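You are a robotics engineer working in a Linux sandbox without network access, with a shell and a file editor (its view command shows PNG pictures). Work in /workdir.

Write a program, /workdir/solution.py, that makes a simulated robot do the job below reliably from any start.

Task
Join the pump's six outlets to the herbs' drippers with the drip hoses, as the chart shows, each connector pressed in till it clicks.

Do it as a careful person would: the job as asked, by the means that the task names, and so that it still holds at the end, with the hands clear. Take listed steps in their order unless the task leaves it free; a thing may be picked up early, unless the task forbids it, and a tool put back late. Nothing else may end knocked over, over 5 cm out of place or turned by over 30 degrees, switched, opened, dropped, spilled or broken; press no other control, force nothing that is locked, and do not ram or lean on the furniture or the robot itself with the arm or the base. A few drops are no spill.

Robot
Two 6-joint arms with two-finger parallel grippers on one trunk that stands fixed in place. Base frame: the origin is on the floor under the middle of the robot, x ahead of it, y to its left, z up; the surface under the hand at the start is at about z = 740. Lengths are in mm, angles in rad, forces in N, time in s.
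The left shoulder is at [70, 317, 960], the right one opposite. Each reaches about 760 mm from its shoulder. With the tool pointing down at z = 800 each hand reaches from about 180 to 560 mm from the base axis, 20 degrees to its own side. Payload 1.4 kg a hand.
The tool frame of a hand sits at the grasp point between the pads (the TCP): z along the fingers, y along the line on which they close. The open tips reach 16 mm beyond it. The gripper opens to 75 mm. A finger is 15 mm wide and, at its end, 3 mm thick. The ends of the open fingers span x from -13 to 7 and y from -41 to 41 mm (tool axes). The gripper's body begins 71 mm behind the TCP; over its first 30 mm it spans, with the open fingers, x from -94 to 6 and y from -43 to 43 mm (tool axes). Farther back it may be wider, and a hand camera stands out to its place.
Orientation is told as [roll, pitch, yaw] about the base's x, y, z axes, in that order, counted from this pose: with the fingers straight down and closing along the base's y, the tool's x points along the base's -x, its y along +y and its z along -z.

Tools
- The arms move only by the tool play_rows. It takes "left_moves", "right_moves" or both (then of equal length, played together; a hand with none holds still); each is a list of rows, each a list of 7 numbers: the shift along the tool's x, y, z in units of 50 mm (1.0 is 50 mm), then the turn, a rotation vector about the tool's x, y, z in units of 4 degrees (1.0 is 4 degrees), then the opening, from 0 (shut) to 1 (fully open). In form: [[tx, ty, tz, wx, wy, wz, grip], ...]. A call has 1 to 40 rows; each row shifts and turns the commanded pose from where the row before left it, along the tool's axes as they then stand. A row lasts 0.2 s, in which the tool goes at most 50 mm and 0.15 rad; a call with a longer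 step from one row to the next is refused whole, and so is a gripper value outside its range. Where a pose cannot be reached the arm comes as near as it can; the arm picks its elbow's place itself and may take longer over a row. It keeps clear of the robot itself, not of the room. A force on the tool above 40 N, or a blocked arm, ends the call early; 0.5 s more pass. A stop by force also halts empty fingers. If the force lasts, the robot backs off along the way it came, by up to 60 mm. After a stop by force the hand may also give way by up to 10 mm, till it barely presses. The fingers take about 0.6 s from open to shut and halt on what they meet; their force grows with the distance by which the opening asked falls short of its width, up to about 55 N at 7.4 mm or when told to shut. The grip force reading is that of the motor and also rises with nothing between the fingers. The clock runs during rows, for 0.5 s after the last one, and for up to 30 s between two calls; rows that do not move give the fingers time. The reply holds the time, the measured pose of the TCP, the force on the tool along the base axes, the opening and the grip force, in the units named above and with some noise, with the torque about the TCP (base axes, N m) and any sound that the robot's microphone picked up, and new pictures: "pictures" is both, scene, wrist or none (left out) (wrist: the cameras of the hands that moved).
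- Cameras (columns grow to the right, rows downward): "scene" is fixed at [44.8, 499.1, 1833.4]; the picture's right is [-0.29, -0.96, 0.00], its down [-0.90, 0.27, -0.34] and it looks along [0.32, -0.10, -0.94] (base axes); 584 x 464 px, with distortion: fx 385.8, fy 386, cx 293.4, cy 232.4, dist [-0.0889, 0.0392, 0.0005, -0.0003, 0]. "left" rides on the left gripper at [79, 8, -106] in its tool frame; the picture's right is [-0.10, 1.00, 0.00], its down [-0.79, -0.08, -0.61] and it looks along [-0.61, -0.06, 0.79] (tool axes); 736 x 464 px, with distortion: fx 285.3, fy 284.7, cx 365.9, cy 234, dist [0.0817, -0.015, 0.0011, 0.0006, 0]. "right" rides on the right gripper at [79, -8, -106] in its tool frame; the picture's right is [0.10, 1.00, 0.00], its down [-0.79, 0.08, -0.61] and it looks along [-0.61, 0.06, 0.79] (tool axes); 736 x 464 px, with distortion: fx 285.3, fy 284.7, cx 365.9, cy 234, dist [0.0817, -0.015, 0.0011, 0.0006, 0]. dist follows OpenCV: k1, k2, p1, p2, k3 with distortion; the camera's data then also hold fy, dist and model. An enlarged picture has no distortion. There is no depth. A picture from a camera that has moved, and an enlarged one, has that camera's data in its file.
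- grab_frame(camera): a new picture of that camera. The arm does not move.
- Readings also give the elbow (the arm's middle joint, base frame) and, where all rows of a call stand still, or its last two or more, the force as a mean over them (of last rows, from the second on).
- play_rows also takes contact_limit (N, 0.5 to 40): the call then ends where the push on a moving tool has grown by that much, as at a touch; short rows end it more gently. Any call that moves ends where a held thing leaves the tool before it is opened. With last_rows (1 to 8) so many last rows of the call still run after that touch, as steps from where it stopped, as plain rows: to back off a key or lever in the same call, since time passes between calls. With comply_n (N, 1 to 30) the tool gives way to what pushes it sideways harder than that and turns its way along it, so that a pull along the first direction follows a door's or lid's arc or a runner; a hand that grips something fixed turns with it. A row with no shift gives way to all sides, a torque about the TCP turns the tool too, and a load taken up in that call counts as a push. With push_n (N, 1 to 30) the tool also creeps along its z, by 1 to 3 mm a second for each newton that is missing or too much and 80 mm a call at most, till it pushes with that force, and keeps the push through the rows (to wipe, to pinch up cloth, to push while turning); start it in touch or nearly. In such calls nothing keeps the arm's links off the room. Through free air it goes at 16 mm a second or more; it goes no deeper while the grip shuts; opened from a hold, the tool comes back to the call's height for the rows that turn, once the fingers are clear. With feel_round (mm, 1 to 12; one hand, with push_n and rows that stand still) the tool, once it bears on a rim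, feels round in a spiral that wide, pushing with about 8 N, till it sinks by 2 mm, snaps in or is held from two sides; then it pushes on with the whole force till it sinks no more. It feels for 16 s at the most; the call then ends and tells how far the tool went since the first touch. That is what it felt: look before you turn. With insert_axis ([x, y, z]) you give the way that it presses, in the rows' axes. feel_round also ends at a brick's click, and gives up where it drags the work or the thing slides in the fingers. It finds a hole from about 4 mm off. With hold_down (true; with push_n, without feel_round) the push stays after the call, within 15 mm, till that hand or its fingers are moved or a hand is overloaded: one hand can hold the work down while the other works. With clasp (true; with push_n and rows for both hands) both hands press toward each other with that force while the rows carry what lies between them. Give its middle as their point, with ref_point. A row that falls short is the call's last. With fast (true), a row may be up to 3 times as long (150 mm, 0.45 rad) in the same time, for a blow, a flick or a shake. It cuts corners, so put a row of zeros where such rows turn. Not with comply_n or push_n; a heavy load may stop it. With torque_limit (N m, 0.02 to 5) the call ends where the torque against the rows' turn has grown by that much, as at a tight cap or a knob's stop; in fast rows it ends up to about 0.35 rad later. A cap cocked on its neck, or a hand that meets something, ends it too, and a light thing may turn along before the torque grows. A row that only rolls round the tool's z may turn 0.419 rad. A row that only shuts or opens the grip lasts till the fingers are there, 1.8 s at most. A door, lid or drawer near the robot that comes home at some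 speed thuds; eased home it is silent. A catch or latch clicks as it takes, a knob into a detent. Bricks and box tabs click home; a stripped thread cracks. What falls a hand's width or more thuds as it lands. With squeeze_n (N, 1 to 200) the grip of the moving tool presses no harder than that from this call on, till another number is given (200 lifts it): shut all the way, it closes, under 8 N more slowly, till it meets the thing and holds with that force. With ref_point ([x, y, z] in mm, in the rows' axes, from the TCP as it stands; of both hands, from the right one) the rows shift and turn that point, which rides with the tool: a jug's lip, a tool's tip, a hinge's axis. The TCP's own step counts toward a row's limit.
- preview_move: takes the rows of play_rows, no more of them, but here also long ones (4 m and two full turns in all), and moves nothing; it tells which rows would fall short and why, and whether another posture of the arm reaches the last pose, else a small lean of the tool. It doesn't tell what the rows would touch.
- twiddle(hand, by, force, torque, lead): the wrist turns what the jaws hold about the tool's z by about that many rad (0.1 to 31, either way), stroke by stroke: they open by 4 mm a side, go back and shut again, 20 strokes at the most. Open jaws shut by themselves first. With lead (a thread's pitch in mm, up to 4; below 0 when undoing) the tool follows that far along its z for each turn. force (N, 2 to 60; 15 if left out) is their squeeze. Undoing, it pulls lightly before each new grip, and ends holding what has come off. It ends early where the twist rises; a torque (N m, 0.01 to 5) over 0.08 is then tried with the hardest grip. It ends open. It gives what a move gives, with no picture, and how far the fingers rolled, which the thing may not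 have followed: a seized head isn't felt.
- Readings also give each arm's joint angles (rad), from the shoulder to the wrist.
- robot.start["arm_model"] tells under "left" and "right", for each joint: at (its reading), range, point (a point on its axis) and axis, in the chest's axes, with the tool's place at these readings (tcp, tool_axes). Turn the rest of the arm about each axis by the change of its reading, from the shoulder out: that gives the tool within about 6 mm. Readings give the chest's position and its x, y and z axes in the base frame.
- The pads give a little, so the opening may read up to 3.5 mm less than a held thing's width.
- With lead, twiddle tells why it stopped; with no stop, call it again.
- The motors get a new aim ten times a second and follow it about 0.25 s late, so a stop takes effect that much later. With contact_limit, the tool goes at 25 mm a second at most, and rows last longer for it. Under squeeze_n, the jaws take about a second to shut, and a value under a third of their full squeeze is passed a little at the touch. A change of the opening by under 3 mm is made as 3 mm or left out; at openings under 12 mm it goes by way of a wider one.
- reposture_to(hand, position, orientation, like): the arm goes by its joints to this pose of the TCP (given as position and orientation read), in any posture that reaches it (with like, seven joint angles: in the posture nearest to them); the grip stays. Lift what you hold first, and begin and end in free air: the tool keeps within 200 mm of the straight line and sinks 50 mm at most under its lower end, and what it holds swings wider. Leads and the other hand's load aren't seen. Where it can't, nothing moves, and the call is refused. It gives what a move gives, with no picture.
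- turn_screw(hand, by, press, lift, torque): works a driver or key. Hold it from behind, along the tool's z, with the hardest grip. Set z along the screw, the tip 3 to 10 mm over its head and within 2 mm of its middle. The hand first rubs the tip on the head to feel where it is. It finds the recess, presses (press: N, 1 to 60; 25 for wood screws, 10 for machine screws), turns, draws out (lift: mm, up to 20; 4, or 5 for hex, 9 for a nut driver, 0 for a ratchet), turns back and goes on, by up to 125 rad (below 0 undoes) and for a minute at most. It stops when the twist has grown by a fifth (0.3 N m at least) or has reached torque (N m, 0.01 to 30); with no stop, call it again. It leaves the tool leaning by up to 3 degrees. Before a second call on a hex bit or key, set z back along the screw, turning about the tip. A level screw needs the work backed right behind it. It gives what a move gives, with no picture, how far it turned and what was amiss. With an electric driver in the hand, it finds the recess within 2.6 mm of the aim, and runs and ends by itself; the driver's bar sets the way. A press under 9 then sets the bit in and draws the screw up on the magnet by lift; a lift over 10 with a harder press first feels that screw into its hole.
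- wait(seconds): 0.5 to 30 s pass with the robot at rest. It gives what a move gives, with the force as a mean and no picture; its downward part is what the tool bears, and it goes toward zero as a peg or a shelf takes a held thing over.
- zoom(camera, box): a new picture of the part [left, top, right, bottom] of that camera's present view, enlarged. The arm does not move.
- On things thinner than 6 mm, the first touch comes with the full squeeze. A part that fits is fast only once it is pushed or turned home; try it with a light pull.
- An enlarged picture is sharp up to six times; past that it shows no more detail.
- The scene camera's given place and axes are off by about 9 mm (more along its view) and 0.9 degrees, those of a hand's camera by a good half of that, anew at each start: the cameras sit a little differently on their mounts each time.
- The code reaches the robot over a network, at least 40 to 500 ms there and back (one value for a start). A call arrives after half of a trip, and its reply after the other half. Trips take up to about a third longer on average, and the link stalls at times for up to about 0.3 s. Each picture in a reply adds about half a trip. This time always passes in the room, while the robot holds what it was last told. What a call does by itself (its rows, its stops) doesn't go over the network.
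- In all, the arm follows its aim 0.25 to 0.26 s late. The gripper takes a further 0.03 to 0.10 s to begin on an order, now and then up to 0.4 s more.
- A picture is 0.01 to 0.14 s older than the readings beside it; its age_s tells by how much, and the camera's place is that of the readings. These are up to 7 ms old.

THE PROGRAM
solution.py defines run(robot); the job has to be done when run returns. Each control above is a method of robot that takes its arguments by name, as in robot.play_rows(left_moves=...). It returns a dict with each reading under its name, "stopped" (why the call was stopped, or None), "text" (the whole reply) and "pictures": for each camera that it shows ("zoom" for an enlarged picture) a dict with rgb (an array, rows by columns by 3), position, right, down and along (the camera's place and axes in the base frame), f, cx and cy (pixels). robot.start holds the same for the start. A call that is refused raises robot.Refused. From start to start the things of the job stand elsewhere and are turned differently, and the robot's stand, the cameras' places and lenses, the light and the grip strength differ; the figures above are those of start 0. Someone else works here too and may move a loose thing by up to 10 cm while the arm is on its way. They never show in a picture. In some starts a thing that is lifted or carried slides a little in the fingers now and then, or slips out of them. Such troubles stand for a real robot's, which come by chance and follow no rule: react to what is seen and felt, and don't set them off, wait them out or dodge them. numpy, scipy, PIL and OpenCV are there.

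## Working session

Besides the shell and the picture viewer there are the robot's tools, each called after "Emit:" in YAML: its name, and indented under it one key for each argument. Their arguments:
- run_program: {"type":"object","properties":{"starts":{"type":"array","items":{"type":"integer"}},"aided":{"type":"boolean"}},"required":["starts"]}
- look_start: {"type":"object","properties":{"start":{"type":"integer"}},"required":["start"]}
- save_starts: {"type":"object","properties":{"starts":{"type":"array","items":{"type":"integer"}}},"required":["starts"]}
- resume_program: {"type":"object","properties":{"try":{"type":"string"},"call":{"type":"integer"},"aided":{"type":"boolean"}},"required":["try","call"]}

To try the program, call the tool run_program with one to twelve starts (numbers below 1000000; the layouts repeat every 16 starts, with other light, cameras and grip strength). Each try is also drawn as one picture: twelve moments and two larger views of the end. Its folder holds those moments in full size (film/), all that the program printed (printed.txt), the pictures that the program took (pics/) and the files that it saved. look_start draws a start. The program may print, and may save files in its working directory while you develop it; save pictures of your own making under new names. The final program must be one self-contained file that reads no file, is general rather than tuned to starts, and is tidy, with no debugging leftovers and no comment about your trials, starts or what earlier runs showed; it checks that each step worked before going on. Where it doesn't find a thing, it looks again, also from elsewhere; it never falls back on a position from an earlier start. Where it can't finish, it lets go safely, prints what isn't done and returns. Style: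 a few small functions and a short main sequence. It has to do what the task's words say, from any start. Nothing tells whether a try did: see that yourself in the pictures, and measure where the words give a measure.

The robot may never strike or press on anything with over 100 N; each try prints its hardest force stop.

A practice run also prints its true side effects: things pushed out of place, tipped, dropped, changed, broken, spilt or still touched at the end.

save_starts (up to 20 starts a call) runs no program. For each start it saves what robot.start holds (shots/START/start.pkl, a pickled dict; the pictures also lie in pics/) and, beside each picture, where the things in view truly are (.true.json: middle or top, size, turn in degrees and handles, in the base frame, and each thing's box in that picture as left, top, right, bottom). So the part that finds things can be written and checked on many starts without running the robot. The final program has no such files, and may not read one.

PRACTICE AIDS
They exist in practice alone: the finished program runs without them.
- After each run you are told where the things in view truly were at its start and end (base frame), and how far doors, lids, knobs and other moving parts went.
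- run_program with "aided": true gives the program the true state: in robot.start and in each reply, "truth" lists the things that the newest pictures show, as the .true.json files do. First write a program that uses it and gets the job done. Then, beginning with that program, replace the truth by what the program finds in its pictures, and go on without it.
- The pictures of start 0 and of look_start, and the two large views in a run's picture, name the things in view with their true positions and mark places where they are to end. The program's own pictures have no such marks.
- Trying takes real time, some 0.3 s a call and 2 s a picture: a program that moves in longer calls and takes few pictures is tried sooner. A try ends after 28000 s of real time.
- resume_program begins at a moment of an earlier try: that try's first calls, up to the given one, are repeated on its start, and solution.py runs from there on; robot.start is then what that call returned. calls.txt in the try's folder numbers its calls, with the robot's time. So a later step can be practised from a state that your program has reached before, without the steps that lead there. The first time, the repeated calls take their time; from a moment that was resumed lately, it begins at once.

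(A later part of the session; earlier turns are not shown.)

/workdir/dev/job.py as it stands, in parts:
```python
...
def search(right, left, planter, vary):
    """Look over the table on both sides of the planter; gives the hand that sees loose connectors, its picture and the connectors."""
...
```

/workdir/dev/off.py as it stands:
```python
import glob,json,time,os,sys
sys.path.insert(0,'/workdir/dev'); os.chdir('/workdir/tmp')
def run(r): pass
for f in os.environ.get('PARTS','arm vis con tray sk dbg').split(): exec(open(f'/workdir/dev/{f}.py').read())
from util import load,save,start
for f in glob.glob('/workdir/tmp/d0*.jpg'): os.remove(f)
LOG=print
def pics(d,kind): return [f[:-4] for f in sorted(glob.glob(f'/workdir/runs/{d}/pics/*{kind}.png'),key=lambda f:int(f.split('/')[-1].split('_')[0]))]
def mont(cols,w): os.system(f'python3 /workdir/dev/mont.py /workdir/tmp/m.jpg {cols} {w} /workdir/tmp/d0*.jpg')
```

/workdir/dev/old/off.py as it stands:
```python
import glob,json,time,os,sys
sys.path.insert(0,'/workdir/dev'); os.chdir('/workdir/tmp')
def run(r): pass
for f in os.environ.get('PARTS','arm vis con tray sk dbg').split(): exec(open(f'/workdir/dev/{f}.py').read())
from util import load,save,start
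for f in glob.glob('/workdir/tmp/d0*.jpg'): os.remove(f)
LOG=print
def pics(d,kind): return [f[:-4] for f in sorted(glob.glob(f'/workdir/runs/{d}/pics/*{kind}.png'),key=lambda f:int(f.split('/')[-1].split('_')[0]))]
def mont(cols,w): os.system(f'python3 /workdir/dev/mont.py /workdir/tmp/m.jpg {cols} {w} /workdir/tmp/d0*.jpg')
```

```bash
cd /workdir && cat dev/con.py dev/tray.py dev/dbg.py; cat mk.sh lg.sh; cat dev/t15.py dev/cp.py
```

```text
# Rings (place along the axis, radius) of the connector's convex parts; 0 is the body's front face.
SHAPE = [np.array(part) for part in ([(-24, 6.3), (-23.3, 7), (-0.7, 7), (0, 6.3)],
                                     [(0, 2.5), (8.8, 2.5), (11, 1.7)],
                                     [(-32, 2.8), (-24, 4.0)])]
ANGLES = np.linspace(0, np.pi, 25)


def orangeness(rgb, tint):
    """About 1 on a connector, 0.3 on the table and 0.6 in its shadows. Overexposed red is reckoned from green and blue."""
    r, g, b = cv2.split(blur(rgb, 0.8))
    r += np.clip((r - 245) / 7, 0, 1) * np.clip((242 - g) / 12, 0, 1) * np.maximum(3.1 * g - 2.6 * b - r, 0)
    strength = (r - g) / (tint * np.interp(r, [0, 40, 80, 150, 200, 235, 255], [11, 18, 35, 52, 53, 44, 38]))
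    hue = (r - g) / (np.abs(r - b) + 6)
    return np.float32((np.clip(strength / 3.2, 0, 0.55) + np.clip(1.5 * hue - 0.45, 0, 0.55)) * np.clip(9.2 - 10 * hue, 0, 1))


def silhouette(view, face, axis):
    u = unit(np.cross(axis, face - view.pos))
    turn = np.linspace(0, 2 * np.pi, 41)
    ring = np.outer(np.cos(turn), u) + np.outer(np.sin(turn), np.cross(axis, u))
    mask = np.zeros(view.rgb.shape[:2], np.uint8)
    for part in SHAPE:
        uv = view.project(np.vstack([face + s * axis + r * ring for s, r in part]))
        cv2.fillConvexPoly(mask, cv2.convexHull(np.int32(uv * 16)), 1, shift=4)
    return mask


def edges(view, mask, reach):
    """Rays through the orange edges within reach pixels of the mask's outline, which of them border on something dark,
    and how many places were searched."""
    contours = cv2.findContours(mask, cv2.RETR_EXTERNAL, cv2.CHAIN_APPROX_NONE)[0]
    if not contours:
        return np.zeros((0, 3)), np.zeros(0, bool), 1
    uv = max(contours, key=len)[:, 0].astype(float)
    normal = gaussian_filter1d(uv, 1.5, 0, order=1, mode='wrap')[:, ::-1] * [-1, 1]
    normal /= np.linalg.norm(normal, axis=1, keepdims=True) + 1e-9
    w = int(np.clip(len(uv) / 40, 4, 9))
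    uv, normal = uv[::len(uv) // 160 + 1], normal[::len(uv) // 160 + 1]
    t = np.arange(-int(2 * reach) - w, int(2 * reach) + w + 1) / 2
    x, y = np.float32(uv[:, None] + t[:, None] * normal[:, None]).transpose(2, 0, 1)
    level, colour = (cv2.remap(image, x, y, cv2.INTER_LINEAR, borderMode=cv2.BORDER_REPLICATE) for image in (view.orange, view.rgb))
    inner, outer = level[:, :-2 * w], level[:, 2 * w:]
    drop = (np.clip(inner, 0.45, 1.1) - np.clip(outer, 0.45, 1.1)) * (1 - 0.3 * (t[w:-w] / reach) ** 2)
    k, best = np.arange(len(uv)), drop.argmax(1)
    colour = colour[k[:, None], best[:, None] + np.arange(2 * w + 1)]
    inside, outside = colour[:, :2].mean(1), colour[:, -2:].mean(1)
    share = np.einsum('ijk,ik->ij', colour - outside[:, None], inside - outside) / (((inside - outside) ** 2).sum(1, keepdims=True) + 1)
    uv = uv + normal * (t[best] - 0.25 + np.clip(share, 0, 1).sum(1) / 2)[:, None]
    seen = drop[k, best] > 0.13
    return view.rays(uv)[seen], (outside[:, 0] < 0.45 * inside[:, 0])[seen], len(uv)


def clearance(eye, rays, face, axis):
    """By how much each ray passes outside the connector."""
    cos = rays @ axis
    along = axis - cos[:, None] * rays
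    sin = np.linalg.norm(along, axis=1) + 1e-9
    along /= sin[:, None]
    u, v = along @ (eye - face), np.abs(np.cross(rays, along) @ (eye - face))
    reach = np.outer(u, np.cos(ANGLES)) + np.outer(v, np.sin(ANGLES))
    length, girth = np.outer(sin, np.cos(ANGLES)), np.hypot(np.outer(cos, np.cos(ANGLES)), np.sin(ANGLES))
    return np.min([(reach - np.max([s * length + r * girth for s, r in part], 0)).max(1) for part in SHAPE], 0)


def align(view, face, axis, reach):
    """Places within reach mm across the line of sight where the connector matches an orange patch, the best first."""
    mid = face - 11 * axis
    scale = view.scale(mid)
    k = min(1.0, 1.5 / scale)
    level, mask = (cv2.resize(np.float32(a), None, fx=k, fy=k, interpolation=cv2.INTER_AREA) for a in (np.clip(view.orange - 0.55, 0, 0.35), silhouette(view, face, axis)))
    n = int(reach * scale * k) + 1
    score = cv2.matchTemplate(np.pad(level, n), mask - 0.8 * blur(mask, 4 * scale * k), cv2.TM_CCORR)
    score *= 1 - 0.35 * (np.hypot(*np.mgrid[-n:n + 1, -n:n + 1]) / n)
    peaks = sorted(np.argwhere(score == cv2.dilate(score, np.ones((9, 9)))), key=lambda ij: -score[tuple(ij)])[:4]
    uv = view.project(mid) + (np.array(peaks)[:, ::-1] - n) / k
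    return face - mid + view.pos + np.linalg.norm(mid - view.pos) * view.rays(uv)


def fit_connector(view, face, axis, prior, gripped=False):
    """Refine a connector's pose on its outline; also gives the share of the outline that is borne out."""
    scale = view.scale(face)
    noise = max(0.15, 0.5 / scale)
    for reach in (3, 2, 1, 0.5):
        rays, dark, count = edges(view, silhouette(view, face, axis), max(2.0, reach * scale))
        if gripped:
            along = np.cross(rays, np.cross(axis, rays))
            free = np.abs(along @ (view.pos - face) / (along @ axis) + 12.5) > 13.5
            rays, dark, count = rays[free], dark[free], count / 2
        if len(rays) < 10:
            return face, axis, 0.0
        u = unit(np.cross(axis, face - view.pos))
        moves = np.block([[np.eye(3), np.zeros((3, 3))], [0.5 * u, 0.05 * u], [0.5 * np.cross(axis, u), 0.05 * np.cross(axis, u)]])
        def misfit(x): return np.r_[clearance(view.pos, rays, x[:3], unit(x[3:])), prior(x[:3], unit(x[3:]))]
        x, sigma = np.r_[face, axis], max(noise, reach / 3)
        for _ in range(5):
            r = misfit(x)
            d = r[:len(rays)]
            weight = np.ones(len(r))
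            weight[:len(rays)] = np.where(dark & (d < -sigma), 0.2, 0.6) / np.hypot(sigma, d)
            J = np.array([misfit(x + 0.02 * move) - r for move in moves]).T / 0.02
            x = x - np.linalg.lstsq(J * weight[:, None], r * weight, rcond=None)[0] @ moves
        face, axis = x[:3], unit(x[3:])
    view.dbg = (rays, dark)
    return face, axis, np.sum(np.exp(-(d / (2.5 * noise)) ** 2)) / count


def find_fingertips(view, p, R, wood):
    """Where the two fingertips seem to be, in the tool frame, and how thick they seem."""
    xs, tips, thickness = np.arange(-16, 28, 0.1), [], []
    for side in (-1, 1):
        ys = side * np.arange(10, 52, 0.1)
        grey = view.sample(plane(p + 16 * R[:, 2], R[:, 0], R[:, 1], xs, ys), wood, np.nan)
        low, high = np.nanpercentile(grey, [2, 75])
        dark = cv2.morphologyEx(np.uint8(grey < low + 0.42 * (high - low)), cv2.MORPH_OPEN, np.ones((5, 5)))
        _, label, stats, _ = cv2.connectedComponentsWithStats(dark)
        i, j = np.nonzero(label == 1 + stats[1:, 4].argmax())
        tips.append([xs[i.max()], ys[j[i == i.max() - 15]].mean(), 16])
        thickness.append(np.sum(i == i.max() - 15) / 10)
    return np.array(tips), np.array(thickness)


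# Mouths of the six outlets and the six drippers, each from left to right, in the planter's frame (back, left, up).
SOCKETS = np.array([(0, 100 - 40 * k, 0) for k in range(6)] + [(73.5, 165 - 66 * k, 21.5) for k in range(6)])


def find_pump(view):
    """Rough pose of the planter from the row of six dark outlets, and how clear the row is."""
    xs, ys = np.arange(140, 520), np.arange(40, 620)
    grey = blur(np.log(view.sample(plane((0, 0, TABLE + 56), *np.eye(3)[:2], xs, ys)).max(2) + 10), 1.5)
    r = np.hypot(*np.mgrid[-15:16, -15:16])
    spot = cv2.erode(grey, np.uint8(np.abs(r - 14) < 0.6)) - cv2.dilate(grey, np.uint8(r < 5))
    spot = cv2.dilate(np.clip(spot, 0, 0.4) + 0.05 * spot, np.ones((3, 3)))
    best = 0, None, None
    for yaw in np.radians(np.arange(-30, 31, 1.5)):
        for size in np.arange(0.88, 1.13, 0.03):
            steps = np.int32(np.round(size * SOCKETS[:6] @ rv(yaw * UP).T))
            score = sum(np.roll(spot, -step[:2], (0, 1)) for step in steps) / 6
            i, j = np.unravel_index(score.argmax(), score.shape)
            if score[i, j] > best[0]:
                best = score[i, j], view.pos + ([xs[i], ys[j], TABLE + 56] - view.pos) / size, rv(yaw * UP)
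    return best


def top_patch(view, P, R, n, step, hidden=None):
    """The plane through P as seen from above, n steps to each side, and which of it shows."""
    span = np.arange(-n, n + 1) * step
    grid = plane(P, R[:, 0], R[:, 1], span, span)
    hidden = np.zeros(view.rgb.shape[:2]) if hidden is None else hidden
    return np.log(view.sample(grid) + 12), 1 - view.sample(grid, np.float32(hidden), 1)


def correlate(patch, seen, model, disc):
    """Correlation of the model with the patch at each place, over what shows of both."""
    def total(a, b): return cv2.matchTemplate(np.float32(seen * a), np.float32(disc * b), cv2.TM_CCORR).astype(float)
    count, joint, own, other = total(1, 1) + 1e-3, 0, 0, 0
    for a, b in zip(cv2.split(patch - patch.mean()), cv2.split(model - model.mean())):
        sa, sb = total(a, 1), total(1, b)
        joint, own, other = joint + total(a, b) - sa * sb / count, own + total(a * a, 1) - sa * sa / count, other + total(1, b * b) - sb * sb / count
    return joint / np.sqrt(np.maximum((own + 1e-3 * count) * other, 1e-3)) * np.minimum(1, 1.6 * count / disc.sum())


def summit(score):
    """Place of the map's peak, counted from its middle, and its height."""
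    i, j = np.add(np.unravel_index(score[1:-1, 1:-1].argmax(), np.subtract(score.shape, 2)), 1)
    def peak(a): return np.clip((a[0] - a[2]) / min(2 * (a[0] + a[2] - 2 * a[1]), -1e-9), -1, 1) - len(score) // 2
    return np.array([i + peak(score[i - 1:i + 2, j]), j + peak(score[i, j - 1:j + 2]), 0]), score[i, j]


def socket_scores(view, P, R, reach, hidden=None):
    """Map of how well a socket's mouth matches at the places round P, and the map's step."""
    pixel = 1 / view.scale(P)
    step = max(0.12, pixel / 3, reach / 100)
    n = int(6.5 / step)
    patch, seen = top_patch(view, P, R, n + int(reach / step) + 1, step, hidden)
    r = np.hypot(*np.mgrid[-n:n + 1, -n:n + 1]) * step
    models = [blur(np.where(r < 2.9, 0, np.where(r < 3.65, 1, surround)), 0.9 * pixel / step) for surround in (0.15, 0.85)]
    return np.max([correlate(patch.mean(2), seen, model, r < 6.5) for model in models], 0), step


def find_socket(view, P, R, reach, hidden=None):
    """Middle of the socket's mouth near P, and how well it matches."""
    score, step = socket_scores(view, P, R, reach, hidden)
    place, score = summit(score)
    return P + step * R @ place, score


def best_shift(view, places, R):
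    """The shift of the whole planter at which most of its mouths show."""
    shifts = np.mgrid[-15:16, -15:16, -15:16].reshape(3, -1).T
    votes = 0
    for P in places:
        score, step = socket_scores(view, P, R, 30)
        score = np.pad(cv2.dilate(np.clip(score - 0.4, 0, 1) ** 2, np.ones((int(2 / step) | 1,) * 2)), 1)
        sight = R.T @ (P - view.pos)
        seeming = (sight + shifts) * sight[2] / (sight[2] + shifts[:, 2:]) - sight
        i, j, _ = np.clip(np.int32(seeming / step + len(score) / 2), 0, len(score) - 1).T
        votes = votes + score[i, j]
    return R @ shifts[votes.argmax()]


def fit_planter(view, p, R):
    """Refine the planter's pose on the mouths in view; also gives the sockets that agree."""
    def places(x): return p + x[:3] + SOCKETS @ (rv(x[3:] / 200) @ R).T
    x = np.r_[best_shift(view, places(np.zeros(6)), R), 0, 0, 0]
    for reach in (4, 2):
        marks = [find_socket(view, P, rv(x[3:] / 200) @ R, reach) for P in places(x)]
        seen = np.nonzero([score > 0.55 for _, score in marks])[0]
        rays = np.array([unit(P - view.pos) for P, _ in marks])
        def miss(x): return np.cross(places(x) - view.pos, rays)[seen]
        for scale in (1, 0.3):
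            x = least_squares(lambda x: np.r_[miss(x).ravel(), x[:3] / 100, x[3:] / 30], x, loss='cauchy', f_scale=scale).x
    view.dbg = marks, seen, np.linalg.norm(miss(x), axis=1)
    return p + x[:3], rv(x[3:] / 200) @ R, seen[np.linalg.norm(miss(x), axis=1) < 1]


def legend_dots(view, p, R):
    """Colours of the dots beside the numbers 1 to 6 in the chart's legend, and how clearly they show."""
    slope = R @ [np.sin(0.61), 0, np.cos(0.61)]
    chart = view.sample(plane(p + R @ [168, 0, -56], slope, R[:, 1], np.arange(110, -30, -1), np.arange(340, -300, -1)))
    ring = np.float32(np.abs(np.hypot(*np.mgrid[-15:16, -15:16]) - 14) < 1)
    paper, tinge = (cv2.filter2D(image, -1, ring / ring.sum()) for image in (chart.min(2), np.ptp(chart, axis=2)))
    chart = blur(chart, 3)
    dot = np.sqrt(np.maximum((blur(np.ptp(chart, axis=2), 3) - tinge) * paper, 0)) / 255
    best = 0, None
    for turn, size in product(np.radians(np.arange(-9, 10, 1.5)), np.arange(0.88, 1.13, 0.03)):
        steps = np.int32(np.round(size * np.array([(i, j, 0) for i in (-15.5, 15.5) for j in (-128, 0, 128)]) @ rv(turn * UP)))[:, :2]
        score = np.sort([np.roll(dot, -step, (0, 1)) for step in steps], 0)[1:3].mean(0)[40:-40, 160:-160]
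        if score.max() > best[0]:
            best = score.max(), chart[tuple((steps + np.unravel_index(score.argmax(), score.shape) + [40, 160]).T)]
            view.dbg = chart, steps + np.unravel_index(score.argmax(), score.shape) + [40, 160]
    return best


def dripper_colours(view, p, R):
    rim = 6.3 * np.array([toward(a) for a in range(0, 360, 15)])
    return np.median(view.sample(p + (SOCKETS[6:, None] + rim) @ R.T), 1)


def read_chart(view, p, R, drippers):
    """Pairs (outlet, dripper) from the left pot to the right one; None where the chart is not clear."""
    def hue(rgb): return (rgb - rgb.mean(1, keepdims=True)) / (rgb.max(1, keepdims=True) + 10)
    score, dots = legend_dots(view, p, R)
    unlike = np.linalg.norm(hue(drippers)[:, None] - hue(dots), axis=2)
    pots, outlets = linear_sum_assignment(unlike)
    LOG('chart', score, unlike[pots, outlets], outlets)
    return list(zip(outlets, pots + 6)) if score > 0.2 and unlike[pots, outlets].max() < 0.2 else None


def chart_corner(view, P, R, reach):
    """Where near P the chart's right front corner stands on the table; None if it does not show."""
    span = np.arange(-reach - 20, reach + 21)
    rgb = view.sample(plane(P, R[:, 0], R[:, 1], span, span)) + 1
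    tinge, lit = (rgb[..., 0] - rgb[..., 2]) / np.sqrt(rgb[..., 0]), rgb[..., 0] > 0.14 * np.percentile(rgb[..., 0], 75)
    grey = np.float32(lit * np.clip(4 - 5 * tinge / max(np.median(tinge[:reach, :reach]), 1), 0, 1))
    corner = np.full((41, 41), -1 / 800, np.float32)
    corner[:10], corner[10:20, 20:], corner[20:, 20:] = 0, -1 / 300, 1 / 441
    place, score = summit(cv2.matchTemplate(grey, corner, cv2.TM_CCORR))
    LOG('corner', P, place, score); RING(view, P + R @ place, UP)
    return P + R @ place if score > 0.6 else None


# ---- development hooks
import time as _time
np.set_printoptions(precision=2, suppress=True, linewidth=200)
SCENE = []
_N = [0, None, None]
_LOG = open('log.txt', 'w')
def LOG(*a): print(f'[{_N[0]}]', *a, file=_LOG, flush=True)
def DRAW(v, face, axis, o=None):
    if _N[1] is not v: _N[1], _N[2] = v, np.uint8(v.rgb).copy()
    im = _N[2]; u = unit(np.cross(axis, face - v.pos)); w = np.cross(axis, u); A = np.linspace(0, 2 * np.pi, 30)
    for part in SHAPE:
        for a, r in part[[0, -1]]: cv2.polylines(im, [np.int32(v.project(face + a * axis + r * (np.outer(np.cos(A), u) + np.outer(np.sin(A), w))) * 16)], True, (0, 255, 0), 1, cv2.LINE_AA, 4)
        for sg in (1, -1): cv2.polylines(im, [np.int32(v.project([face + a * axis + sg * r * u for a, r in part]) * 16)], False, (0, 255, 0), 1, cv2.LINE_AA, 4)
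    if o is not None:
        for p, d in zip(v.project(v.pos + o[0]), o[1]): cv2.circle(im, tuple(map(int, p.round())), 1, (0, 128, 255) if d else (255, 255, 255), -1)
    cv2.imwrite(f'd{_N[0]:04d}.jpg', im[:, :, ::-1])
def RING(v, P, up, r=3.3, col=(0, 255, 255)):
    if _N[1] is not v: _N[1], _N[2] = v, np.uint8(v.rgb).copy()
    u = unit(np.cross(up, P - v.pos)); w = np.cross(up, u); A = np.linspace(0, 2 * np.pi, 30)
    cv2.polylines(_N[2], [np.int32(v.project(P + r * (np.outer(np.cos(A), u) + np.outer(np.sin(A), w))) * 16)], True, col, 1, cv2.LINE_AA, 4)
    cv2.imwrite(f'd{_N[0]:04d}.jpg', _N[2][:, :, ::-1])
def szoom(robot, P, half=60):
    if not SCENE: SCENE.append(robot.start['pictures'].get('scene') or robot.grab_frame(camera='scene')['pictures']['scene'])
    c = View(SCENE[0]); u, v = c.project(P); h = half * c.f[0] / np.linalg.norm(P - c.pos)
    try: return robot.zoom(camera='scene', box=[int(max(0, u - h * 1.25)), int(max(0, v - h)), int(min(584, u + h * 1.25)), int(min(464, v + h))])
    except robot.Refused as e: print('szoom', e)
def SCN(robot): szoom(robot, np.array([370, 180, 850]), 260)
def WHERE():
    import traceback, sys
    return '>'.join(f.name for f in traceback.extract_tb(sys.exc_info()[2])[1:])
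def STATE(left, right, planter):
    import pickle
    pickle.dump(dict(left=(left.offset, left.tint), right=(right.offset, right.tint), planter=planter.__dict__), open('state.pkl', 'wb'))
class Spy:
    def __init__(s, robot): s._r = robot; s.start = robot.start; s.Refused = robot.Refused; s.arms = {}
    def __getattr__(s, name):
        def call(**kw):
            r = getattr(s._r, name)(**kw); _N[0] += 1
            if name == 'play_rows':
                for n in ('left', 'right'):
                    if n + '_moves' in kw and n in s.arms:
                        a = s.arms[n]; a.read(r)
                        extra = [l for l in r['text'].split('\n') if not l.startswith(('left_', 'right_', 'chest', 'time', 'left joints', 'right joints', 'head pan', 'stops so far')) and l != r['stopped']]
                        LOG(n[0].upper(), 't', r['time'], len(kw[n + '_moves']), 'cmd', a.p.round(1), 'err', (a.pm - a.p).round(1), np.degrees(rlog(a.Rm @ a.R.T)).round(1), 'F', a.force, 'w', a.width, (r['stopped'] or '')[:150], extra or '')
            elif r.get('truth'):
                tt = [(t['centre'], t.get('tilt', 0)) for t in r['truth'] if t['centre'][2] > 755 and 'connector' in t['name']]
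                if tt: LOG('   truth', tt)
            return r
        return call
_init = Arm.__init__
def _init2(s, robot, name): _init(s, robot, name); robot.arms[name] = s
Arm.__init__ = _init2
_run = run
def run(robot):
    np.random.seed(1)
    try: _run(Spy(robot))
    except Exception:
        import traceback; LOG(traceback.format_exc()); print(traceback.format_exc().split("\n")[-2][-100:])
#!/bin/bash
cd /workdir; cat dev/arm.py dev/vis.py dev/con.py dev/tray.py dev/sk.py "$@" dev/dbg.py > solution.py; python3 -m pyflakes solution.py 2>/dev/null; python3 -c "compile(open('solution.py').read(),'s','exec')"
#!/bin/bash
# lg.sh run [from [to]] : log without plain moves
awk -v a=${2:-0} -v b=${3:-99999} '{ if (match($0,/^\[[0-9]+\]/)) n=substr($0,2,RLENGTH-2)+0; if (n>=a && n<=b) print }' /workdir/runs/$1/log.txt | grep -av "^\[[0-9]*\] [LR] t .*w [0-9.]*  *$" | grep -av "^  \|^\[[0-9]*\]    at\|^$" | sed 's/array//g; s/np.float64//g; s/  */ /g; s/ out of reach, approached as far as the arm can//' | cut -c1-${W:-230}
__name__='x'
exec(open('/workdir/dev/t14.py').read())
import re
def callpics(d):
    calls=[int(l.split()[0]) for l in open(f'/workdir/runs/{d}/calls.txt') if l.split()[-1] in('zoom',)]
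    return dict(zip(calls,pics(d,'zoom')))
def handview(h,f):
    v=View(load(f)); h.Rm=v.R@h.lens.R.T; h.pm=v.pos-h.Rm@h.lens.pos
    return View(load(f),h.Rm@h.offset,h.tint)
def nums(s): return [float(x) for x in re.findall(r'-?\d+\.\d*(?:e-?\d+)?',s)]
if len(sys.argv)>1:
  for s in (3,6,10):
    L,R,pl=setup(s); d=f'027_start{s}'; cp=callpics(d); lines=open(f'/workdir/runs/{d}/log.txt',errors='ignore').read().split('\n'); out=[]
    for i,l in enumerate(lines):
        m=re.match(r'\[(\d+)\] (held|poke rest)',l)
        if not m: continue
        n=int(m[1])
        if m[2]=='held':
            x=nums(l)
            if len(x)<7: continue
            held=np.array(x[:3]),unit(x[3:6]); kind='miss' if 'missed' in lines[i+1] else 'hov'
        else:
            if nums(l)[2]>-5 or n+1 not in cp: continue
            n+=1; kind='IN'
        v=handview(L,cp[n]); f,a=L.to_base(*held); w=unit(np.cross(a,np.cross(v.pos-f,a)))
        o=v.sample(plane(f+2.2*w,a,np.cross(a,w),np.arange(5,13,1.),np.linspace(-1,1,5)),v.orange).mean(1)
        print(s,n,kind,o.round(1))
import sys,glob,os
# cp.py run cols width call... : montage of the pictures taken at (or next after) these calls; dN = drawn
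d,cols,w=sys.argv[1:4]; fs=[]
def table(d):
    R=f'/workdir/runs/{d}'
    calls=[int(l.split()[0]) for l in open(R+'/calls.txt') if l.split()[-1] in('zoom','grab_frame')]
    P=sorted([f for f in glob.glob(R+'/pics/*.png') if not f.split('/')[-1].startswith('000')],key=lambda f:int(f.split('/')[-1].split('_')[0]))
    return dict(zip(calls[-len(P):],P))
os.system('rm -f /workdir/tmp/c_*')
for a in sys.argv[4:]:
    if ':' in a: s,a=a.split(':'); d=d.split('start')[0]+'start'+s
    if a[0]=='d': src=f'/workdir/runs/{d}/d{int(a[1:]):04d}.jpg'; n=a
    else: T=table(d); n=min(k for k in T if k>=int(a)); src=T[n]
    f=f'/workdir/tmp/c_{d.split("start")[1]}_{n}{src[-4:]}'; os.system(f'cp {src} {f}'); fs.append(f)
os.system(f'python3 /workdir/dev/mont.py /workdir/tmp/m.jpg {cols} {w} '+' '.join(fs))
```

```bash
cd /workdir && cat dev/ed.py dev/t14.py && grep -a "landing\|TROUBLE\|JOINED" runs/039_start25/log.txt | cut -c1-200
```

```text
import re
def sub(f,a,b,n=1):
    f=f'/workdir/dev/{f}.py'; s=open(f).read(); assert a in s,(f,a); open(f,'w').write(s.replace(a,b) if n==0 else s.replace(a,b,n))
def fn(f,name,new):
    f=f'/workdir/dev/{f}.py'; s=open(f).read()
    i=re.search(r'^(def|class) '+name+r'[(:]',s,re.M).start(); j=re.search(r'\n\n\n|\Z',s[i:]).start()+i
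    open(f,'w').write(s[:i]+new.strip('\n')+s[j:]+('' if j<len(s) else '\n') if new else s[:i]+s[j+3:])
import os; os.environ['PARTS']='arm vis con tray sk job dbg'
exec(open('/workdir/dev/off.py').read())
import pickle
def setup(s,run='027'):
    st=pickle.load(open(f'/workdir/shots/{s%16}/start.pkl','rb'))
    class Rb: start=st
    hs=[]
    for n in('left','right'):
        a=Arm.__new__(Arm); _init(a,Rb,n); hs.append(a)
    d=pickle.load(open(f'/workdir/runs/{run}_start{s}/state.pkl','rb'))
    pl=Planter.__new__(Planter); pl.__dict__=d['planter']
    for h in hs: h.offset,h.tint=d[h.name]
    return hs[0],hs[1],pl
if __name__=='__main__':
    L,R,pl=setup(9)
    print(L.L,L.w,L.r0,L.base,L.lo,L.hi,L.crank)
    for p in ([407.6,129.5,856.5],[418.6,151.9,864]):
        p=np.array(p);Ro=ori(64,35); W=p+Ro@L.w
        print(pl.room(p,Ro),(W-pl.origin)@pl.flat,np.degrees(L.ik(p,Ro)))
[116] landing (array([300.  , -95.24, 740.  ]), 55) 0.29372892 True
[218] JOINED 1 6
[225] TROUBLE a connector does not lie flat advance>fetch>pick_pin
[287] landing (array([330.  , -95.24, 740.  ]), 55) 0.303042 True
[370] JOINED 0 7
[377] TROUBLE a connector does not lie flat advance>fetch>pick_pin
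[437] landing (array([345.  , -95.24, 740.  ]), 55) 0.30279455 True
[532] JOINED 4 8
[596] landing (array([330.  , -95.24, 740.  ]), 55) 0.29011387 False
[688] JOINED 2 9
[751] landing (array([285.  , -95.24, 740.  ]), 55) 0.29043496 False
[865] JOINED 5 10
[883] TROUBLE the left hand missed the waist of a connector advance>fetch>lift_any>pick_waist>clasp
[908] TROUBLE the left hand missed the waist of a connector advance>fetch>lift_any>pick_waist>clasp
[978] landing (array([330.  , -95.24, 740.  ]), 55) 0.30498978 False
[1091] JOINED 3 11
```

```bash
cd /workdir && cat > dev/t31.py <<'E'
import re,glob,sys,numpy as np
np.set_printoptions(precision=0,suppress=True)
def nums(s): return [float(x) for x in re.findall(r'-?\d+\.\d*(?:e-?\d+)?',s)]
for d in sorted(glob.glob(f'/workdir/runs/{sys.argv[1]}_start*')):
    L=[l for l in open(d+'/log.txt',errors='ignore') if re.match(r'\[\d+\] (landing|seen|TROUBLE|clasp|fit)',l)]
    for i,l in enumerate(L):
        if 'landing' in l:
            x=nums(l); yaw=re.search(r'\), (\d+)\)',l)[1]; seen=None; out='?'
            for m in L[i+1:]:
                if 'fit' in m and seen is None: seen=np.array(nums(m)[:6])
                if 'TROUBLE' in m: out=m.split('TROUBLE')[1][:40]; break
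                if 'clasp' in m: out='ok'; break
            print(d.split('start')[1],l.split()[0],np.array(x[:2]),yaw,round(x[3],2),l.split()[-1],'' if seen is None else (seen[:2]-x[:2],int(np.degrees(np.arctan2(-seen[4],-seen[3])))),out.strip())
E
python3 dev/t31.py 039 | sed 's/array//g'
```

```text
16 [109] [ 255. -158.] 65 0.04 False (([26., -1.]), 66) ok
16 [237] [ 255. -158.] 65 0.02 False  the second end does not lie free advanc
16 [253] [ 255. -158.] 65 0.02 True  the second end does not lie free advanc
16 [268] [ 255. -158.] 65 0.02 False  the second end does not lie free advanc
16 [337] [ 255. -158.] 65 0.03 False  the second end does not lie free advanc
16 [353] [ 255. -158.] 65 0.02 True  the second end does not lie free advanc
16 [368] [ 255. -158.] 65 0.02 False  the second end does not lie free advanc
16 [481] [ 255. -158.] 65 0.03 False (([-47.,  54.]), 92) the right hand fell short advance>take_
16 [500] [ 255. -158.] 65 0.03 False  stopped in row 7 (right hand): the arm
16 [517] [ 255. -158.] 65 0.03 False  the second end does not lie free advanc
18 [97] [ 285. -162.] 55 0.04 False (([38., 22.]), 54) ok
18 [269] [ 285. -162.] 55 0.03 False  the second end does not lie free advanc
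18 [285] [ 285. -162.] 55 0.04 True (([ 48., -21.]), 49) ok
18 [459] [ 285. -162.] 55 0.03 False (([40., 19.]), 49) ok
18 [660] [ 285. -162.] 55 0.03 False (([33., 12.]), 51) ok
18 [988] [ 285. -162.] 55 0.04 True (([29., 26.]), 74) ok
20 [112] [ 260. -143.] 65 0.13 False  the second end does not lie free advanc
20 [128] [ 290. -143.] 55 0.12 True  the second end does not lie free advanc
20 [143] [ 275. -143.] 55 0.14 False  the second end does not lie free advanc
20 [215] [ 335. -143.] 55 0.12 True  the second end does not lie free advanc
20 [231] [ 260. -143.] 65 0.14 False  the second end does not lie free advanc
20 [247] [ 260. -143.] 65 0.13 True  the second end does not lie free advanc
22 [110] [ 300. -104.] 45 0.0 False  the second end does not lie free advanc
22 [126] [ 300. -104.] 45 -0.01 True  the second end does not lie free advanc
22 [141] [ 300. -104.] 45 -0.03 False  the second end does not lie free advanc
22 [213] [ 300. -104.] 45 0.0 True  the second end does not lie free advanc
22 [228] [ 300. -104.] 45 -0.05 False  the second end does not lie free advanc
22 [243] [ 300. -104.] 45 -0.04 True  the second end does not lie free advanc
22 [371] [ 300. -104.] 45 -0.0 True  the second end does not lie free advanc
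22 [386] [ 300. -104.] 45 -0.04 False  the second end does not lie free advanc
22 [401] [ 300. -104.] 45 -0.02 True  the second end does not lie free advanc
24 [114] [ 255. -140.] 65 0.04 False (([31., -0.]), 65) stopped in row 6 (right hand): the forc
24 [142] [ 255. -140.] 65 0.05 False  the second end does not lie free advanc
24 [158] [ 255. -140.] 65 0.05 True (([ 56., -16.]), 79) ok
24 [321] [ 255. -140.] 65 0.05 False (([36., 16.]), 124) ok
24 [459] [ 255. -140.] 65 0.05 True  the second end does not lie free advanc
24 [474] [ 255. -140.] 65 0.04 False  the second end does not lie free advanc
24 [490] [ 255. -140.] 65 0.05 True  the second end does not lie free advanc
24 [591] [ 255. -140.] 65 0.05 False  the second end does not lie free advanc
24 [607] [ 255. -140.] 65 0.04 True  the second end does not lie free advanc
24 [622] [ 255. -140.] 65 0.04 False  the second end does not lie free advanc
24 [693] [ 255. -140.] 65 0.05 True  the second end does not lie free advanc
24 [708] [ 255. -140.] 65 0.05 False  the second end does not lie free advanc
24 [724] [ 255. -140.] 65 0.05 True  the second end does not lie free advanc
24 [839] [ 255. -140.] 65 0.04 False  the second end does not lie free advanc
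24 [855] [ 255. -140.] 65 0.05 True  the second end does not lie free advanc
24 [870] [ 255. -140.] 65 0.04 False  the second end does not lie free advanc
25 [116] [300. -95.] 55 0.29 True (([34., 57.]), 74) ok
25 [287] [330. -95.] 55 0.3 True (([-6., 55.]), 73) ok
25 [437] [345. -95.] 55 0.3 True (([16., 59.]), 89) ok
25 [596] [330. -95.] 55 0.29 False (([-25.,  50.]), 54) ok
25 [751] [285. -95.] 55 0.29 False (([ 24., -30.]), 51) ok
25 [978] [330. -95.] 55 0.3 False (([11.,  2.]), 46) ok
26 [123] [ 278. -200.] 55 0.09 True (([ 39., 100.]), 63) ok
26 [266] [ 278. -200.] 55 0.1 False  the second end does not lie free advanc
26 [282] [ 278. -200.] 55 0.08 True (([ 1., 25.]), 66) ok
26 [308] [ 293. -200.] 55 0.08 True  the second end does not lie free advanc
26 [379] [ 278. -200.] 55 0.09 False  the second end does not lie free advanc
26 [395] [ 278. -200.] 55 0.08 True (([75., -0.]), 44) ok
26 [547] [ 293. -200.] 55 0.08 False  the second end does not lie free advanc
26 [564] [ 278. -200.] 55 0.1 True (([120., -15.]), 98) ok
26 [738] [ 278. -200.] 55 0.09 True (([44., 99.]), 64) ok
26 [928] [ 278. -200.] 55 0.08 False (([15., -8.]), 54) ok
26 [1249] [ 278. -200.] 55 0.09 False (([ 11., -31.]), 69) ok
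27 [117] [ 349. -159.] 55 0.27 False  the second end does not lie free advanc
27 [134] [ 349. -159.] 55 0.27 True  the second end does not lie free advanc
27 [150] [ 349. -159.] 55 0.25 False  the second end does not lie free advanc
27 [247] [ 349. -159.] 55 0.25 True  the second end does not lie free advanc
27 [263] [ 349. -159.] 55 0.25 False  the second end does not lie free advanc
27 [279] [ 334. -159.] 55 0.24 True  the second end does not lie free advanc
27 [351] [ 349. -159.] 55 0.26 False  the second end does not lie free advanc
27 [368] [ 334. -159.] 55 0.26 True  the second end does not lie free advanc
27 [384] [ 349. -159.] 55 0.26 False  the second end does not lie free advanc
27 [458] [ 349. -159.] 55 0.26 True  the second end does not lie free advanc
27 [474] [ 349. -159.] 55 0.26 False  the second end does not lie free advanc
27 [490] [ 349. -159.] 55 0.27 True  the second end does not lie free advanc
27 [581] [ 349. -159.] 55 0.26 True  the second end does not lie free advanc
29 [124] [ 327. -149.] 55 0.29 False (([-13.,  16.]), 59) ok
29 [256] [ 342. -149.] 55 0.31 True (([18., 34.]), 71) ok
29 [397] [ 342. -149.] 55 0.3 False (([82., 42.]), 49) ok
29 [568] [ 327. -149.] 55 0.3 False  the second end does not lie free advanc
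29 [584] [ 312. -149.] 55 0.3 True (([-4., 10.]), 62) ok
29 [752] [ 327. -149.] 55 0.29 True (([22., 33.]), 74) ok
29 [928] [ 327. -149.] 55 0.3 False (([-10.,  -5.]), 40) ok
30 [124] [ 255. -149.] 65 0.08 True (([-8., 45.]), 75) ok
30 [275] [ 285. -149.] 55 0.09 False  the second end does not lie free advanc
30 [291] [ 300. -149.] 55 0.09 True (([ 64., -44.]), 77) ok
30 [443] [ 285. -149.] 55 0.09 False (([ 11., -17.]), 43) ok
30 [673] [ 285. -149.] 55 0.09 False (([ 30., -34.]), 61) ok
30 [858] [ 285. -149.] 55 0.09 False (([ 32., -46.]), 54) ok
31 [111] [ 285. -163.] 55 -0.0 True  the second end does not lie free advanc
31 [126] [ 285. -163.] 55 0.01 False  the second end does not lie free advanc
31 [141] [ 270. -163.] 65 -0.01 True  the second end does not lie free advanc
31 [210] [ 285. -163.] 55 0.0 False  the second end does not lie free advanc
31 [226] [ 270. -163.] 65 -0.0 True  the second end does not lie free advanc
31 [241] [ 285. -163.] 55 0.01 False  the second end does not lie free advanc
31 [335] [ 360. -163.] 65 -0.2 True  the second end does not lie free advanc
31 [352] [ 375. -163.] 65 -0.19 False  the second end does not lie free advanc
31 [368] [ 375. -163.] 65 -0.19 True  the second end does not lie free advanc
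31 [464] [ 285. -163.] 55 0.0 True (([32., 69.]), 59) ok
31 [603] [ 285. -163.] 55 -0.0 False  the second end does not lie free advanc
31 [619] [ 270. -163.] 65 0.01 True  the second end does not lie free advanc
31 [634] [ 270. -163.] 65 0.01 False  the second end does not lie free advanc
31 [753] [ 285. -163.] 55 0.0 True  the second end does not lie free advanc
31 [768] [ 285. -163.] 55 0.01 False  the second end does not lie free advanc
31 [783] [ 285. -163.] 55 0.0 True  the second end does not lie free advanc
31 [860] [ 270. -163.] 65 0.01 False  the second end does not lie free advanc
31 [876] [ 285. -163.] 55 0.0 True  the second end does not lie free advanc
31 [891] [ 270. -163.] 65 -0.01 False  the second end does not lie free advanc
31 [970] [ 285. -163.] 55 -0.0 True  the second end does not lie free advanc
31 [985] [ 270. -163.] 65 -0.01 False  the second end does not lie free advanc
31 [1001] [ 270. -163.] 65 0.01 True  the second end does not lie free advanc
31 [1118] [ 285. -163.] 55 0.01 True  the second end does not lie free advanc
31 [1133] [ 285. -163.] 55 0.0 False  the second end does not lie free advanc
```

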